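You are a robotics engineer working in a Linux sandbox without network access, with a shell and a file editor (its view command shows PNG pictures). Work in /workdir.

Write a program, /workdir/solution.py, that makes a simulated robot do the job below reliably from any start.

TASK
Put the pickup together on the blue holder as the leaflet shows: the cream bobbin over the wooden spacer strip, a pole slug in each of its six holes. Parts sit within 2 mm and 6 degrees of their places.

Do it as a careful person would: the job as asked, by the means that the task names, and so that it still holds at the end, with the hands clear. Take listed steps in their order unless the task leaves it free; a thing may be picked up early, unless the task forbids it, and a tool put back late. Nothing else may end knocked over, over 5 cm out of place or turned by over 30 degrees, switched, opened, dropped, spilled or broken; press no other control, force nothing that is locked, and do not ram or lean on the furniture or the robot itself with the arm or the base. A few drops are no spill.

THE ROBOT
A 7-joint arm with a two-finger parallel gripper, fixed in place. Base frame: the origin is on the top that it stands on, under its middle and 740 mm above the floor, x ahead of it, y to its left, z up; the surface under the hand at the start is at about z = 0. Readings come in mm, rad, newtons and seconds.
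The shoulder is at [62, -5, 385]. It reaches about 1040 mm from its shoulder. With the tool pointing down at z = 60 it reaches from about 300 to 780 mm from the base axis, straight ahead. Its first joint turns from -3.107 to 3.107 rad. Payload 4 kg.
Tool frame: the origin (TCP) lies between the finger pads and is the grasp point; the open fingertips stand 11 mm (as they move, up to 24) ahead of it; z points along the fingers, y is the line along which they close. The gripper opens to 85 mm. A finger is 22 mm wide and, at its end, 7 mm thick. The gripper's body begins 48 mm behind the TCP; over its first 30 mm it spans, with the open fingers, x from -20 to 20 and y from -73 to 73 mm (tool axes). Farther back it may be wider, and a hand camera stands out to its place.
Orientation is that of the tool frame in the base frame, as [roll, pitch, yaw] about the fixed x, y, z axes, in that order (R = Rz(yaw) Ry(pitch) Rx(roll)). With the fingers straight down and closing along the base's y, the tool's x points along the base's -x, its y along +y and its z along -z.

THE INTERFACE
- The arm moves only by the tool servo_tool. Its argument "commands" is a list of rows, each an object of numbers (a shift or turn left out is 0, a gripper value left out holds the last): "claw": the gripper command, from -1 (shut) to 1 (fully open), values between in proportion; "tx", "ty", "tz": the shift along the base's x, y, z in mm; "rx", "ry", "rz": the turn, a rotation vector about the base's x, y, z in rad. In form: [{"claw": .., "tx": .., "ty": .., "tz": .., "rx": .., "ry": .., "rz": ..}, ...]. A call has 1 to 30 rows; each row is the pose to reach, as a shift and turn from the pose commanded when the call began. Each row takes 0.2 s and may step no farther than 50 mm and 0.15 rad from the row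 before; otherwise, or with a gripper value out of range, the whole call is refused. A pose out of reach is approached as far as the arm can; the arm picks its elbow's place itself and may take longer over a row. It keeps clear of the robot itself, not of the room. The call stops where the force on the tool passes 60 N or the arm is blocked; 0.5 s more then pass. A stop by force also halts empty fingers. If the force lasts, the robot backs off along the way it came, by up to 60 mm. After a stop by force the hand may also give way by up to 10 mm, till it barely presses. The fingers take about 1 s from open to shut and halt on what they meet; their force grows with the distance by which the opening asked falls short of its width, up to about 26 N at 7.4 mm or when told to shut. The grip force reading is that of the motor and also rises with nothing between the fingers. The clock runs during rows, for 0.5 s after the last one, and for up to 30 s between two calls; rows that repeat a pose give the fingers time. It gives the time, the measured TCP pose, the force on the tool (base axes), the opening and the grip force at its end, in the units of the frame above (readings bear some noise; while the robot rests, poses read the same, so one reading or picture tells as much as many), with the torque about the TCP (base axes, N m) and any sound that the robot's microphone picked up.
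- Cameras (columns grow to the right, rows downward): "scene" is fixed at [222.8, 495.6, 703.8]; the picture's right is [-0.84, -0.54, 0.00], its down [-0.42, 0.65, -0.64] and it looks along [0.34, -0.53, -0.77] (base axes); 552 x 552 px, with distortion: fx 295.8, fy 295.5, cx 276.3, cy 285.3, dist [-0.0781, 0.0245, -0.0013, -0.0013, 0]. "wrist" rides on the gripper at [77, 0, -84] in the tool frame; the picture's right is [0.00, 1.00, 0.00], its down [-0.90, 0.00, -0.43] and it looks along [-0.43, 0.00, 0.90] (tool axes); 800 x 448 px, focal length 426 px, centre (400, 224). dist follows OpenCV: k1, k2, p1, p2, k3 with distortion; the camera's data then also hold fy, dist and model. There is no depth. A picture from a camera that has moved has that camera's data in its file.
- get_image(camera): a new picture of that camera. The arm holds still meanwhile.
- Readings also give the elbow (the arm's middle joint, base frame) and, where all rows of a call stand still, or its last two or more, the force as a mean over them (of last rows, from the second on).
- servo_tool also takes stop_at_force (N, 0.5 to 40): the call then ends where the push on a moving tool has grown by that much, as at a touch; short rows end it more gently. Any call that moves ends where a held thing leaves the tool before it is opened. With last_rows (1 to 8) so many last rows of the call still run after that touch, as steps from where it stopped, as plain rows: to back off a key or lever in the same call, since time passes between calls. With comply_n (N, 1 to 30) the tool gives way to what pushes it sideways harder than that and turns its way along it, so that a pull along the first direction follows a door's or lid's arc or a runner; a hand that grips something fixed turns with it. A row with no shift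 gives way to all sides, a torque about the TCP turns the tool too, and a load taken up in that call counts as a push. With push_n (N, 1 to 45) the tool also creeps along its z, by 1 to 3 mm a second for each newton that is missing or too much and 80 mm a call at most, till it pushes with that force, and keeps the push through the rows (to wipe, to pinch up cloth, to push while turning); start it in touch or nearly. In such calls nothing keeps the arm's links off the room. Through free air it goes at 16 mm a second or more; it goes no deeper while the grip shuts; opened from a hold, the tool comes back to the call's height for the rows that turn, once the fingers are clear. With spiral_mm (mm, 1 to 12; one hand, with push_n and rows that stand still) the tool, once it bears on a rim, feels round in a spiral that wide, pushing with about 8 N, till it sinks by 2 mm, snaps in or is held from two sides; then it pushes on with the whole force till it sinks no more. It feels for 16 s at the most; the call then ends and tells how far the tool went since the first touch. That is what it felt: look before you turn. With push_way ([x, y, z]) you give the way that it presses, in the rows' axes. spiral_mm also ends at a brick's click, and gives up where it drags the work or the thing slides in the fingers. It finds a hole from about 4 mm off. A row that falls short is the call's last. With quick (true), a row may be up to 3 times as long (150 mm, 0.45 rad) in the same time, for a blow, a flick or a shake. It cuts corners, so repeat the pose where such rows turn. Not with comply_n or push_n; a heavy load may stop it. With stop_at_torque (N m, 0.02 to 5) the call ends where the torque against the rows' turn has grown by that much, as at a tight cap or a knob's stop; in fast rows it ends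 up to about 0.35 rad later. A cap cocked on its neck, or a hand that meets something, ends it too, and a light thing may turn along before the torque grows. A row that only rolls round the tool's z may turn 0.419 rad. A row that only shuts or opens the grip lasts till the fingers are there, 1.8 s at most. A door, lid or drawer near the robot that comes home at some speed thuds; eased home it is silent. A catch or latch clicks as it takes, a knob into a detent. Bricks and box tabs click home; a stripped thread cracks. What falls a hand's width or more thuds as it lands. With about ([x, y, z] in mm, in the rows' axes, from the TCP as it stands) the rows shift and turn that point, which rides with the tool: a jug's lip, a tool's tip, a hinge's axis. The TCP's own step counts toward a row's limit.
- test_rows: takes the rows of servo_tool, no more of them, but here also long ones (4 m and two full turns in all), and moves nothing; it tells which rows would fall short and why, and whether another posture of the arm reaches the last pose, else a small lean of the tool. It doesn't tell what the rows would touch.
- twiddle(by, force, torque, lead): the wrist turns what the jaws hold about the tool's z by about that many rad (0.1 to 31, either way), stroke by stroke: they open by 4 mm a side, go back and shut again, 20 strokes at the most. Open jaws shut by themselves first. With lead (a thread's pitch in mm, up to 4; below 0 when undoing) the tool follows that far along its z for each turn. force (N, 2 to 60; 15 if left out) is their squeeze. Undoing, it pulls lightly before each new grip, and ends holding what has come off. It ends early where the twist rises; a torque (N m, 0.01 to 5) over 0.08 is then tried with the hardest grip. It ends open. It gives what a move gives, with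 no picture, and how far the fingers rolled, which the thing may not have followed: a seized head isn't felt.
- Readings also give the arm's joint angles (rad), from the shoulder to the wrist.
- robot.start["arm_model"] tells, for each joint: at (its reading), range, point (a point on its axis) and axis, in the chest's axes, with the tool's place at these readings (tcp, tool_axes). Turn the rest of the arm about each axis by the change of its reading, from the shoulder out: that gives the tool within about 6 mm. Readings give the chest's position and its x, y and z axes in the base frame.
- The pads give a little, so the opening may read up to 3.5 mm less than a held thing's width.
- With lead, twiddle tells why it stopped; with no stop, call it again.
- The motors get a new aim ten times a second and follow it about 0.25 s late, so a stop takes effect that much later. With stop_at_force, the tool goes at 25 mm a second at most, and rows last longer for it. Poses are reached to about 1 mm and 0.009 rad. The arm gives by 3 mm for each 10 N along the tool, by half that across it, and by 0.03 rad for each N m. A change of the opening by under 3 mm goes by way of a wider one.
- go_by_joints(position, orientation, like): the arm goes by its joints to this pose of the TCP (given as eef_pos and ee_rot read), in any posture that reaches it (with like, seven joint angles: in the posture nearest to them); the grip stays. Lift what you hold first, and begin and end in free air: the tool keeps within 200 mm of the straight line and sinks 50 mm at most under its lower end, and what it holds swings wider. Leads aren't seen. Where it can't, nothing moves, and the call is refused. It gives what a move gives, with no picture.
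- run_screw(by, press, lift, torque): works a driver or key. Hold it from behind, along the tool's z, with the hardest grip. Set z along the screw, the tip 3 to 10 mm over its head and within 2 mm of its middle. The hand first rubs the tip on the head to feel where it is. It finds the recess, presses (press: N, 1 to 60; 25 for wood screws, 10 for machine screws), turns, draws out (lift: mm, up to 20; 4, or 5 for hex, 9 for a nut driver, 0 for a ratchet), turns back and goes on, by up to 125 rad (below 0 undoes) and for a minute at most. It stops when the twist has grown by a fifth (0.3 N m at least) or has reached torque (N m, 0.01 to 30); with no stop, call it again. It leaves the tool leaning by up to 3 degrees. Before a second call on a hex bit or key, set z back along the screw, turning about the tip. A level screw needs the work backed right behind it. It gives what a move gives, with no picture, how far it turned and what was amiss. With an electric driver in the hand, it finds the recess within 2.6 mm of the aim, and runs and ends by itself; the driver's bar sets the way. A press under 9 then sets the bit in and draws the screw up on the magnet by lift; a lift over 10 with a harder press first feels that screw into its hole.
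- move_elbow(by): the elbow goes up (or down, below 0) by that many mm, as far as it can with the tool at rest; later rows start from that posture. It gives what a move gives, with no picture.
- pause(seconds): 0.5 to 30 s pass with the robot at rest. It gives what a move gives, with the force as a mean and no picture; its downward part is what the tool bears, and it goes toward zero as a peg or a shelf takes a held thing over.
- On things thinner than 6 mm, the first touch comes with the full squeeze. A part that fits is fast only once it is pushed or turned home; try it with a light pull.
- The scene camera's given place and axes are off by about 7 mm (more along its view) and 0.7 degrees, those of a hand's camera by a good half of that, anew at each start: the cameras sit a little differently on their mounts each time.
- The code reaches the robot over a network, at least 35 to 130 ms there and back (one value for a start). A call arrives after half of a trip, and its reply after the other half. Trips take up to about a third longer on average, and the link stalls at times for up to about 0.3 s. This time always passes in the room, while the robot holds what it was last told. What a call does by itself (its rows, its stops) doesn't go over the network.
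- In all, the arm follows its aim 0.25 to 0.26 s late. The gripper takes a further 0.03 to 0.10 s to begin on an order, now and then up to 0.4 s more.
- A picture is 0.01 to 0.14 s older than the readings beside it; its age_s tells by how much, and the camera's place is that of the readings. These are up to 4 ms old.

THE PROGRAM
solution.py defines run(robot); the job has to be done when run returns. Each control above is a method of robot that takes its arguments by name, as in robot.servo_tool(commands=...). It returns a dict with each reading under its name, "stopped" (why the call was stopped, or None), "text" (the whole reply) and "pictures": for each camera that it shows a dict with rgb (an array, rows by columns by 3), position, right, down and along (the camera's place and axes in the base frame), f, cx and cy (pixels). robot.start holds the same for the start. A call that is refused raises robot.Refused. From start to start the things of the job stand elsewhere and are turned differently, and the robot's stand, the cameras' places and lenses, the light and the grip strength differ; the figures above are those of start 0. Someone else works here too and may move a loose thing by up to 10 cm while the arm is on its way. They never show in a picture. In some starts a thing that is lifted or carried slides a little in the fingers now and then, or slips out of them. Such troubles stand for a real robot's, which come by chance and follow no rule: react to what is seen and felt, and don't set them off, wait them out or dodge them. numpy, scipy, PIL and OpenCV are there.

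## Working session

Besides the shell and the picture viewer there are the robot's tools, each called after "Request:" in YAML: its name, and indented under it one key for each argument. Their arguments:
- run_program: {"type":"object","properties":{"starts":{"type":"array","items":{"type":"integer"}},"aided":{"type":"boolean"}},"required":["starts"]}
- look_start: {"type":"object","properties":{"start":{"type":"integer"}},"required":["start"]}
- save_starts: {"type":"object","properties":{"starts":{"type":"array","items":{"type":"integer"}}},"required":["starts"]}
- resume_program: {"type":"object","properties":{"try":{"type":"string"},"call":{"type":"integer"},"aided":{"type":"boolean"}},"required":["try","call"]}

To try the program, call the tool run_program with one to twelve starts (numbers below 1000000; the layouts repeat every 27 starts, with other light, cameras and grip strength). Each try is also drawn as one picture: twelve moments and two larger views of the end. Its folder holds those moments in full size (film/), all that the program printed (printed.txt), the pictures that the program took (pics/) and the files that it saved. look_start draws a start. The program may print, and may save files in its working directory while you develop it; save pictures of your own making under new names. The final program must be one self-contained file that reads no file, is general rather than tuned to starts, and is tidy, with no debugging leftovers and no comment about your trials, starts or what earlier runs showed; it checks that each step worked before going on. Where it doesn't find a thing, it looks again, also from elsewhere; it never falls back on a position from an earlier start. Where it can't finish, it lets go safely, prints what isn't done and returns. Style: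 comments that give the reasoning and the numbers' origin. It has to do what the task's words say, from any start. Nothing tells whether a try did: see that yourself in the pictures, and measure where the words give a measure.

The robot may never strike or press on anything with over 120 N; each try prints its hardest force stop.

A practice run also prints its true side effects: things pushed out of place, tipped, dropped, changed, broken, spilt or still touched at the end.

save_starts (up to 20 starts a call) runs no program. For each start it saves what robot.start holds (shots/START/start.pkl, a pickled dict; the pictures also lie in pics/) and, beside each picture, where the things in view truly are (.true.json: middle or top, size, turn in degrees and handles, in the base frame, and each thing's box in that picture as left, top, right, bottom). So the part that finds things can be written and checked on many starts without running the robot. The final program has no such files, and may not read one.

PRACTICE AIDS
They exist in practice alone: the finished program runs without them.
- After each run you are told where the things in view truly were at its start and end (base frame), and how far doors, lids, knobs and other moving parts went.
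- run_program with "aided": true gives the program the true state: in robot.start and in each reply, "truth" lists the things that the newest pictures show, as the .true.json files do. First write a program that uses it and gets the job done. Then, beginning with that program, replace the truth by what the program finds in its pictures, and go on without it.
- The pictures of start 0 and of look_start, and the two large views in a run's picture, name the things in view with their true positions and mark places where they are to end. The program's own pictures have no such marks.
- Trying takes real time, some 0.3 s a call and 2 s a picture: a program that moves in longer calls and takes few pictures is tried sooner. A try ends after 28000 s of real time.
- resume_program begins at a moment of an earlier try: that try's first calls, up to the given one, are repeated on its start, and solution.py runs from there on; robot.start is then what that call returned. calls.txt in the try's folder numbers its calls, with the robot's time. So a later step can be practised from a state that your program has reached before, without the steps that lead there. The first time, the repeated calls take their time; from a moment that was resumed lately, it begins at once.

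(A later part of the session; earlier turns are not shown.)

```bash
cd /workdir && wc -l src/*.py && cat src/l_job.py
```

```text
    99 src/a_geom.py
   144 src/b_shape.py
   132 src/c_view.py
    57 src/d_fit.py
   210 src/e_hand.py
   127 src/f_parts.py
   142 src/g_bench.py
   150 src/h_holder.py
   169 src/i_terrain.py
   421 src/j_search.py
   329 src/k_plan.py
   526 src/l_job.py
  2506 total


# ---------------------------------------------------------------------------------------------
# The job.
# ---------------------------------------------------------------------------------------------

# Where to aim beside a seat, try by try, along the tool's x and y. A part goes in from 0.7 mm
# off; the fingers centre it in y, so that x is the less sure.
PECKS = ((0, 0), (0, 0), (0.7, 0), (-0.7, 0), (0, 0.7), (0, -0.7), (1.4, 0), (-1.4, 0))


class Job:
    def __init__(self, robot):
        self.scene = robot.start["pictures"]["scene"]
        self.bench = Bench(robot)
        self.hand = self.bench.hand
        self.terrain = None
        self.parts = []
        self.ghosts = []       # what looked like a part from afar, but not from close by
        self.failed = []       # tool poses from which a part couldn't be taken
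        self.carried = None    # the part in the fingers
        self.held = None       # its pose in the tool's frame
        self.lost = None       # where a part has gone missing
        self.searches = 0      # of the whole bench, in vain

    # ----- looking -----

    def explore(self):
        bench = self.bench
        bench.holder = find_holder(bench, self.scene)
        bench.tall += [(BACK, bench.holder), (ANY_EASEL, bench.holder)]
        views = measure_holder(bench) + survey(bench)
        calibrate_on_holder(bench, views, (3, 2, 1.5, 1.5))
        self.terrain = Terrain(bench.holder, views)
        bench.tall[-1] = self.terrain.easel() or bench.tall[-1]
        for kind in (BASEPLATE, BLACK, WHITE, SPACER, MAGNET, SLUG):
            self.take_stock(kind, views)

    def take_stock(self, kind, views):
        """Lists the missing parts of a kind that the views seem to show, and gives them."""
        missing = (6 if kind is SLUG else 1) - sum(part.kind is kind for part in self.parts)
        known = self.parts + [ghost for ghost in self.ghosts if ghost.kind is kind]
        if missing <= 0:
            return []
        found = (find_slugs(self.terrain, views, known)[:missing] if kind is SLUG
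                 else list(filter(None, [find_part(self.terrain, kind, views, known)])))
        self.parts += found
        return found

    def around(self, part):
        return self.terrain.around(part.pose, [p for p in self.parts if p is not part])

    def open_hand(self, width=OPEN):
        """Sets the empty fingers to a width, high enough for their tips to touch nothing."""
        hand = self.hand
        if abs(hand.width - width) > 1.5:
            tips = self.bench.fingertips(hand.pose, width)[:, 2].min()
            rise = CRUISE - min(tips, self.bench.lowest(hand.pose))
            if rise > 3:
                self.bench.travel(shifted(hand.pose, rise * UP), 0)
            hand.grip(width)

    def close_views(self, part):
        """Pictures of a part from above, and aslant from both of its long sides."""
        self.open_hand()
        along = yaw_and_tilt(self.hand.pose)[0]
        if part.kind is not SLUG:
            along = heading(part.pose) + np.pi * (np.cos(heading(part.pose) - along) < 0)
        views = [self.bench.look_at(part.middle, 175, slanted(along + direction, slant))
                 for direction, slant in ((1.1, 0.5), (0, 0.1), (-1.1, 0.5))]
        return [view for view in views if view]

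    def track(self, base, views, others=()):
        """Measures the part that the next one goes on: the pickup has play on its pins."""
        seated = [part for part in self.parts if part.seated]
        others = [*others, *(part.solid for part in seated if part is not base)]
        shape, spread = base.kind.shape, [0.7, 0.7, 0.02, 2e-4, 2e-4, 0.01]
        score, now = best_fit(shape, [base.pose], views, (6, 4, 3, 2, 1.5, 1.5), others, spread)[0]
        if score < 0.5:
            starts = [now] + [base.home @ pose([x, y, 0]) for x in (-1, 0, 1) for y in (-1, 0, 1)]
            score, now = best_fit(shape, starts, views, (3, 2, 1.5, 1.5), others, spread)[0]
        print(f"  base {score:.2f}", f6(offset(base.pose, now)))  # DEV
        if score < 0.2:
            raise Setback(f"the {base.kind.name} isn't seen where it was")
        before = base.pose
        for part in {base, *seated, *(p for p in self.parts if p.kind is SLUG and p.placed)}:
            part.pose = nudge(now, offset(before, part.pose))
        self.terrain.build_ground(self.parts)

    def locate(self, part, base):
        """Measures a part from close by. If it isn't there, it is struck off the list."""
        views = self.close_views(part)
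        if np.linalg.norm((part.middle - base.middle)[:2]) < 40:
            self.track(base, views, [part.solid])
        refit = refit_slug if part.kind is SLUG else refit_part
        found = refit(self.terrain, part, views, self.around(part))
        print(f"  refit {part.kind.name} {part.score:.2f}>{found.score:.2f} moved",  # DEV
              offset(part.pose, found.pose)[:3].round(1), f"lean {np.degrees(lean(found.pose)):.1f}", dev_true(self, found))  # DEV
        if len(views) < 2 or found.score < part.kind.least * (1 - 0.1 * self.searches):
            self.parts.remove(part)
            return False
        part.pose, part.score = found.pose, found.score
        self.terrain.carve(views, part.middle, 75)
        return True

    def search(self, kind, base, views):
        """Looks for missing parts in new pictures; gives the first that close ones bear out."""
        self.terrain.carve(views, base.middle, 700)
        for _ in range(3):
            found = self.take_stock(kind, views)
            print("  search", len(views), [(p.middle.round(), round(p.score, 2)) for p in found])  # DEV
            if not found:
                break
            if self.locate(found[0], base):
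                return found[0]
            self.ghosts.append(found[0])
            self.parts = [part for part in self.parts if part not in found]
        return None

    def fetch(self, kind, base, last):
        """A loose part of the kind, newly measured: the one last handled, if it is there."""
        bench = self.bench
        while True:
            if self.lost is not None:
                place, self.lost = self.lost * [1, 1, 0], None
                self.open_hand()
                part = self.search(kind, base, look_round(bench, place, 70))
                if part:
                    return part
            loose = [part for part in self.parts if part.kind is kind and not part.seated]
            if not loose:
                break
            part = max(loose, key=lambda p: (p is last) + p.score - 0.3 * p.lies - 0.4 * p.troubles)
            if self.locate(part, base):
                return part
            self.lost = part.middle
        self.open_hand()
        for wide in (False, True):
            part = self.search(kind, base, survey(bench, wide, self.searches))
            if part:
                return part
        self.ghosts.clear()
        self.searches += 1
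        raise Setback("it wasn't found")

    # ----- handling -----

    def steer(self, T, rounds):
        """Brings the tool over T, as the camera's data tell its place; tells of a touch.

        Each call ends with its own scatter of 0.25 mm, so that the misses are averaged rather
        than chased. The arm ignores very short moves; each correction goes with a step down.
        """
        hand = self.hand
        for count in range(1, rounds + 1):
            if count > 1:
                hand.look()
            if hand.feel([*(T[:2, 3] - hand.pose[:2, 3]) / count, -1], 2):
                return True
        return False

    def sighted(self, part, plan, reaches):
        """Corrects the plan by a picture from between the fingers; tells how well it matches."""
        view = self.hand.look()
        upright = np.abs(part.pose[2, :3]) > 0.7
        spread = np.r_[np.where(upright, 0.05, 0.7), np.where(upright, 0.003, 0.001)]
        score, T = best_fit(part.kind.shape, [part.pose], [view], reaches, self.around(part),
                            spread)[0]
        shift = (apply(T, part.kind.middle) - part.middle) * [1, 1, 0] * (score > 0.3)
        part.pose, plan.tool = shifted(part.pose, shift), shifted(plan.tool, shift)
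        print(f"  sighted {score:.2f}", (shift @ plan.tool[:3, :3]).round(2), "tool off", offset(plan.tool, view.tool)[:3].round(2))  # DEV
        return score

    def pick(self, part, plan):
        hand = self.hand
        self.open_hand(plan.opening)
        # The way down lies between the pads, and starts with the tips over the part.
        line = plan.tool[:3, 1]
        out = unit(UP - line[2] * line)
        top = apply(part.pose, part.kind.shape.skin)[:, 2].max()
        clear = (top + 7 - self.bench.fingertips(plan.tool, plan.opening)[:, 2].min()) / out[2]
        self.failed.append(plan.tool)
        self.bench.travel(shifted(plan.tool, clear * out))
        if self.sighted(part, plan, (3, 2, 1.5, 1.5)) < 0.4 * part.kind.least:
            raise Setback("it isn't under the fingers")
        # To get under the middle of a lying slug, the pads go down till they touch the ground.
        # So they do by a thin part that leans, whose edges' heights are less sure.
        deeper = 2 * (part.lies or part.kind.size[2] < 5 and part.tilt > 0.03)
        if not self.steer(shifted(plan.tool, (clear - 1) * out), 2):
            hand.feel((plan.tool[2, 3] - deeper - hand.pose[2, 3]) / out[2] * out, 2)
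        self.sighted(part, plan, (2, 1.5))
        if (hand.pose[:3, 3] - plan.tool[:3, 3]) @ out > 1.5:
            hand.go(shifted(hand.pose, clear * out), 15)
            raise Setback("the fingers met something beside it")
        # The fingers bring the part to their middle.
        self.carried, self.held = part, inv(hand.pose) @ plan.tool @ plan.held
        self.held[1, 3] = plan.held[1, 3]
        hand.grip(0)
        print(f"  shut {hand.width:.1f}", hand.reply["wrist_force"])  # DEV
        self.terrain.clear(part)
        hand.go(shifted(hand.pose, (clear + 5) * out), 10)
        print(f"  grip {hand.width:.1f} for {plan.width:.1f}")  # DEV
        if not self.holding(plan):
            self.carried = part if hand.width > 0.6 else None
            raise Setback("the fingers didn't get it")
        self.failed.pop()
        part.troubles, part.placed = 0, False

    def holding(self, plan):
        """The pads give, so that the opening may read up to 3.5 mm less than the part's width."""
        return max(plan.width - 4.5, 0.6) < self.hand.width < plan.width + 3

    def in_hand(self, view):
        """Measures where the part is between the fingers. It may have slid down in them."""
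        shape, T = self.carried.kind.shape, view.tool @ self.held
        if self.carried.kind is SLUG:
            # It mirrors its surroundings too much for more; a slide along it does no harm.
            found = fit(shape, T, [view], (2, 1.5), spread=[0.15, 0.15, 0.05, 0.005, 0.005, 0.002])
            score = better = match(shape, found, [view])  # DEV
            slid = found  # DEV
        else:
            spread = [0.7, 0.7, 0.2, 0.005, 0.005, 0.03]
            score, found = best_fit(shape, [T], [view], (4, 3, 2, 1.5, 1.5), (), spread)[0]
            spread[2:5] = 0.7, 0.03, 0.03
            starts = [shifted(T, -down * UP) for down in (0, 1.5, 3, 4.5, 6, 8)]
            better, slid = best_fit(shape, starts, [view], (4, 3, 2, 1.5, 1.5), (), spread)[0]
            if better > score + 0.1:
                found = slid
        print(f"  in hand {score:.2f}", f6(offset(T, found)), f"| {better:.2f}", f6(offset(T, slid)), dev_true(self, Part(self.carried.kind, found, 0), view.tool))  # DEV
        self.held = inv(view.tool) @ found

    def aim(self, plan, base):
        """The tool's pose for the goal, from one picture of the part and of what it goes on."""
        if not self.holding(plan):
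            raise Setback("it slipped out of the fingers")
        view = self.hand.look()
        self.in_hand(view)
        if plan.goal.seat:
            before = base.pose
            self.track(base, [view], [(self.carried.kind.shape, view.tool @ self.held)])
            plan.goal.pose = nudge(base.pose, offset(before, plan.goal.pose))
        return plan.goal.pose @ inv(self.held)

    def carry(self, T):
        """Takes the tool to T, with the part that it holds as high as the fingers would go."""
        hand = self.hand
        hanging = apply(hand.pose @ self.held, self.carried.kind.shape.skin)[:, 2].min()
        self.bench.travel(T, CRUISE + max(self.bench.lowest(hand.pose) - hanging, 0))

    def put(self, plan, base):
        """Carries the part to the plan's goal and lets go of it there."""
        hand, goal, kind = self.hand, plan.goal, self.carried.kind
        entry = kind.entry if goal.seat else plan.lift
        self.carry(shifted(goal.pose @ inv(self.held), (entry + 13) * UP))
        T = self.aim(plan, base)
        for peck in PECKS:
            hand.go(shifted(T, (entry + 6) * UP), 10)
            T = self.aim(plan, base) @ pose([*peck, 0])
            # Down till the part meets its seat, or the fingers its neighbours.
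            if not (goal.seat and self.steer(T, 3)):
                hand.feel((T[2, 3] + plan.lift - 1.8 - hand.pose[2, 3]) * UP)
            hand.look()
            high = hand.pose[2, 3] - T[2, 3]
            print("  put", peck, (hand.pose[:3, 3] - T[:3, 3]).round(2), hand.stopped is not None, f"lift {plan.lift:.1f}", hand.reply["wrist_force"])  # DEV
            if high < kind.drop + 0.3 or not goal.seat:
                self.carried.pose = (goal.pose if goal.seat else
                                     shifted(hand.pose @ self.held, -high * UP))
                self.carried.placed = goal.seat
                if goal.seat and kind is SLUG:
                    self.centre()
                return self.let_go()
            # A touch higher up than anything stands shows that the part has slid down.
            if high > entry + 1:
                self.held = inv(hand.pose) @ shifted(hand.pose @ self.held, (entry - high) * UP)
                T = shifted(T, (high - entry) * UP)
            hand.feel(3 * UP, 3, 20)
        raise Setback("it didn't go in")

    def centre(self):
        """Draws the pickup to the middle of its play, by the slug that is held in its hole.

        The holes in baseplate, bobbin and round the slug add up to 1.5 mm of play each way, and
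        every slug that goes in pushes the pickup a little farther off.
        """
        holder = self.bench.holder
        x, y, _ = apply(inv(holder) @ self.hand.pose @ self.held, SLUG.middle)
        astray = np.array([min(x - HOLE_XS, key=abs), y - PIN_Y])
        print("  centre", astray.round(2))  # DEV
        if np.linalg.norm(astray) > 0.5:
            self.hand.feel(holder[:3, :2] @ -astray)
            print("  centred", (apply(inv(holder) @ self.hand.pose @ self.held, SLUG.middle)[:2] - [x, y] + astray).round(2), self.hand.stopped is not None)  # DEV

    def let_go(self):
        hand, line = self.hand, self.hand.pose[:3, 1]
        hand.grip(hand.width + RELEASE)
        self.carried = None
        hand.go(shifted(hand.pose, 25 * unit(UP - line[2] * line)), 8)

    def drag(self, planner, shift, flush=-np.inf):
        """Presses lightly on a part's top with the shut fingers, and draws it along.

        If they get down to the flush height, the part is left where it is; tells whether so.
        """
        hand, part, T = self.hand, planner.part, planner.press(shift)
        print("  drag", shift.round(1), T is not None)  # DEV
        if T is None:
            raise Setback("the fingers have no room at it")
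        self.open_hand(0)
        self.bench.travel(shifted(T, 7 * UP))
        touched = hand.feel(-20 * UP)
        height = self.bench.fingertips(hand.look().tool)[:, 2].min()
        print(f"  felt {height - flush:.2f} over ground {height - self.terrain.read(self.terrain.ground, part.middle):.1f}")  # DEV
        if not touched or height < self.terrain.read(self.terrain.ground, part.middle) + 1:
            self.parts.remove(part)
            self.lost = part.middle
            raise Setback("the fingers feel nothing there")
        if height > flush:
            hand.rub(shift)
            part.pose, part.drawn = shifted(part.pose, 0.8 * shift), shift
        hand.go(shifted(hand.pose, 25 * UP), 10)
        return height <= flush

    def recover(self, plan):
        """After a setback: puts back what is still in the fingers, and gets them clear."""
        hand, part = self.hand, self.carried
        if part and hand.width > 0.6:
            with suppress(Setback):
                self.carry(shifted(plan.tool, 12 * UP))
        if part and hand.width > 0.6:
            hand.feel((BOARD_TOP - hand.pose[2, 3]) * UP, 2, 4)
            part.pose = hand.pose @ self.held
            self.failed.append(plan.tool)
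        elif part:
            self.parts.remove(part)
            self.lost = hand.pose[:3, 3]
        if part:
            self.let_go()
        self.rise()

    def rise(self):
        """Takes the hand straight up to the height at which it touches nothing."""
        hand = self.hand
        for _ in range(2):
            lack = CRUISE - self.bench.lowest(hand.pose)
            if lack > 3:
                hand.go(shifted(hand.pose, lack * UP), 20)

    # ----- the steps -----

    def fit_in(self, kind, base, seat):
        """Gets a part of a kind into a seat, which is given in the frame of the part under it."""
        part, plan, coaxed, misfits, self.searches = None, None, 0, 0, 0
        unsure = False
        # A part takes two rounds if all goes well, and about five more for each fall.
        for _ in range(30):
            try:
                print(f"== {kind.name} call {self.hand.robot.calls} t {self.hand.reply['clock']:.0f}")  # DEV
                part = unsure and self.in_seat(kind, base, seat) or self.fetch(kind, base, part)
                goal, unsure = base.pose @ seat, False
                miss = self.miss(part, goal)
                planner = Planner(self.bench, self.terrain, part, self.parts, self.failed)
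                sits = self.sits(part, miss)
                if not sits and coaxed < 3 and self.all_but_in(part, miss):
                    coaxed += 1
                    if not self.coax(planner, goal, miss):
                        continue
                elif not sits:
                    part.troubles += 1
                    plan = self.plan_for(planner, goal, misfits)
                    if plan:
                        self.pick(part, plan)
                        misfits += plan.goal.seat
                        self.put(plan, base)
                        coaxed = 0
                    continue
                # It rests on level faces, which tells its height better than the pictures do.
                part.pose, part.seated = goal @ pose([*miss[:2], 0], rot_z(miss[5])), True
                part.home = base.home @ seat
                self.terrain.build_ground(self.parts)
                return part
            except Setback as setback:
                print(f"{kind.name}: {setback}")
                self.recover(plan)
                unsure = kind is SLUG or part not in self.parts
                if part in self.parts and part.troubles > 2 and part.score < kind.least + 0.1:
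                    self.parts.remove(part)
                    self.ghosts.append(part)
                if self.searches == 3:
                    break
        raise Setback(f"the {kind.name} couldn't be put in")

    def in_seat(self, kind, base, seat):
        """The part that is in a seat, or None. One that slipped may have fallen in by itself."""
        part = Part(kind, base.pose @ seat, 0)
        part.placed = True
        self.parts.append(part)
        if not self.locate(part, base):
            return None
        self.parts = [other for other in self.parts
                      if other is part or np.linalg.norm(other.middle - part.middle) > 3
                      or other.kind is not kind]
        self.lost = None
        return part

    def plan_for(self, planner, goal, misfits):
        """How to take a part to its seat or a stopover. If it is hemmed in, it is drawn clear."""
        part, kind = planner.part, planner.part.kind
        # A lying slug is stood up first, since its place in the pads' corners is unsure. Any part
        # that leans is laid flat first, once it has failed to go in.
        spins = np.arange(4 if kind is SLUG else 1) * np.pi / 2
        doubt = 4.0 * misfits * (part.tilt > 0.1)
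        seats = [Goal(goal @ pose(turn=rot_z(spin)) @ turn, kind.drop, doubt, True)
                 for turn in kind.turns for spin in spins]
        plan = planner.stand_up() if part.lies else planner.plan(seats + planner.stopovers())
        if plan is None:
            # Drawn along on the pickup, it would take the other parts with it.
            if self.terrain.on_pickup(part.middle):
                raise Setback("the fingers have no room at it")
            self.drag(planner, planner.way_out())
        if plan: print(f"  plan cost {plan.cost:.2f} goal {plan.goal.cost} w {plan.width:.1f} open {plan.opening:.1f} tip", apply(inv(plan.held), [0, 0, tip_ahead(plan.width)]).round(1), f"lift {plan.lift:.1f} lean {np.degrees(np.arccos(min(1, -plan.tool[2, 2]))):.0f}>{np.degrees(np.arccos(min(1, -(plan.goal.pose @ inv(plan.held))[2, 2]))):.0f}")  # DEV
        return plan

    def miss(self, part, goal):
        """The step from a seat to the part, whichever way round it lies."""
        T = min((part.pose @ turn for turn in part.kind.turns),
                key=lambda T: lean(T) if part.kind is SLUG else np.linalg.norm(offset(goal, T)[3:]))
        if part.kind is SLUG:
            T = pose(T[:3, 3], swing(UP, T[:3, 2]) @ goal[:3, :3])
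        if np.linalg.norm(offset(goal, T)[:3]) < 30: print("  miss", f6(offset(goal, T)))  # DEV
        return offset(goal, T)

    def sits(self, part, miss):
        """Whether the pictures show a part in its seat, within the task's 2 mm and 6 degrees.

        The dark magnet's height reads up to 2.5 mm too high, so that it has to be felt. The
        spacer's roll reads up to 0.09 rad where there is none, and so does that of a bobbin
        once its neighbour hides one side of it.
        """
        roll = 0.17 if part.kind is SPACER else 0.1 if part.seated else 0.07
        return (part.kind is not MAGNET and np.hypot(*miss[:2]) < 1.8 and -2.5 < miss[2] < 1.5
                and (np.abs(miss[3:]) < [roll, 0.03, 0.07]).all())

    def all_but_in(self, part, miss):
        """Whether a push could seat a part. The magnet can slide along its slot."""
        along = 25 if part.kind is MAGNET else 4
        return np.hypot(miss[0] / along, miss[1] / 4) < 1 and miss[2] < 10 and abs(miss[5]) < 0.15

    def coax(self, planner, goal, miss):
        """Draws a part toward its seat, away from the end or side that is up.

        Tells whether it was the magnet, and already flush with the keeper bar and the spacer.
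        """
        astray = miss[:2] + [-20 * miss[4], 3 * miss[3]]
        # Whatever the pictures say, it can't be lower than its seat.
        planner.part.pose = shifted(planner.part.pose, max(-miss[2], 0) * UP)
        flush = -np.inf
        if planner.part.kind is MAGNET and np.hypot(*miss[:2]) < 2.5:
            flush = goal[2, 3] + MAGNET.size[2] + 0.8
        # The pads give by about 1 mm before the part follows.
        return self.drag(planner, goal[:3, :2] @ -(astray + unit(astray)), flush)

    def build(self):
        """The leaflet's steps in their order."""
        self.explore()
        print([(p.kind.name, round(float(p.score), 2)) for p in self.parts])  # DEV
        holder = Part(HOLDER_KIND, self.bench.holder, 1)
        plate = self.fit_in(BASEPLATE, holder, pose([0, 0, HOLDER_TOP]))
        spacer = self.fit_in(SPACER, plate, pose([0, PIN_Y, PLATE_TOP]))
        slot = (offset(plate.pose, spacer.pose)[1] - PIN_Y - 0.1) / 2
        self.fit_in(MAGNET, plate, pose([0, slot, PLATE_TOP]))
        self.fit_in(BLACK, plate, pose([0, -PIN_Y, PLATE_TOP + 4]))
        cream = self.fit_in(WHITE, plate, pose([0, PIN_Y, PLATE_TOP + 4]))
        slugs = {}
        for _ in range(2):
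            todo = [x for x in HOLE_XS if x not in slugs or not slugs[x].seated]
            for x in todo:
                slugs[x] = self.fit_in(SLUG, cream, pose([x, 0, 0]))
            if todo:
                self.inspect(cream)

    def inspect(self, cream):
        """A last look at the whole, in case a later step has undone an earlier one."""
        views = self.close_views(cream)
        self.track(cream, views)
        seated = [part for part in self.parts if part.seated]
        # The holder stands loose on the board, and the parts' places go with it.
        holder = fit(HOLDER, self.bench.holder, views, others=[part.solid for part in seated],
                     spread=[2, 2, 0.02, 1e-4, 1e-4, 0.02])
        print("  last holder", f6(offset(self.bench.holder, holder)))  # DEV
        for part in seated:
            if part.kind is SLUG:
                part.seated = filled(views, part.pose)
            elif part.kind not in (SPACER, MAGNET):   # these two are covered now
                home = holder @ inv(self.bench.holder) @ part.home
                score, T = best_fit(part.kind.shape, [part.pose, home], views, (4, 3, 2, 1.5),
                                    [other.solid for other in seated if other is not part])[0]
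                part.seated = score > 0.3 and self.sits(part, offset(home, T))
                print(f"  last {part.kind.name} {score:.2f}", f6(offset(part.pose, T)), f6(offset(holder, T)))  # DEV

    def left_to_do(self):
        """The names of the parts that aren't known to be in their seats."""
        names = [kind.name for kind in (BASEPLATE, SPACER, MAGNET, BLACK, WHITE, *[SLUG] * 6)]
        for part in self.parts:
            if part.seated:
                names.remove(part.kind.name)
        return names

    def leave(self):
        """Sets down what the fingers may still hold, and takes the open hand clear."""
        if self.carried:
            self.hand.feel((BOARD_TOP - self.hand.pose[2, 3]) * UP, 2, 4)
            self.let_go()
        self.rise()
        self.open_hand()


def run(robot):
    job = Job(robot)
    try:
        job.build()
    except Exception as trouble:   # whatever it is, the hand has to let go and get clear
        print(f"Stopped: {trouble}.")
    with suppress(Setback):
        job.leave()
    names = job.left_to_do()
    print("Not in place: " + ", ".join(names) + "." if names else "The pickup is put together.")
```

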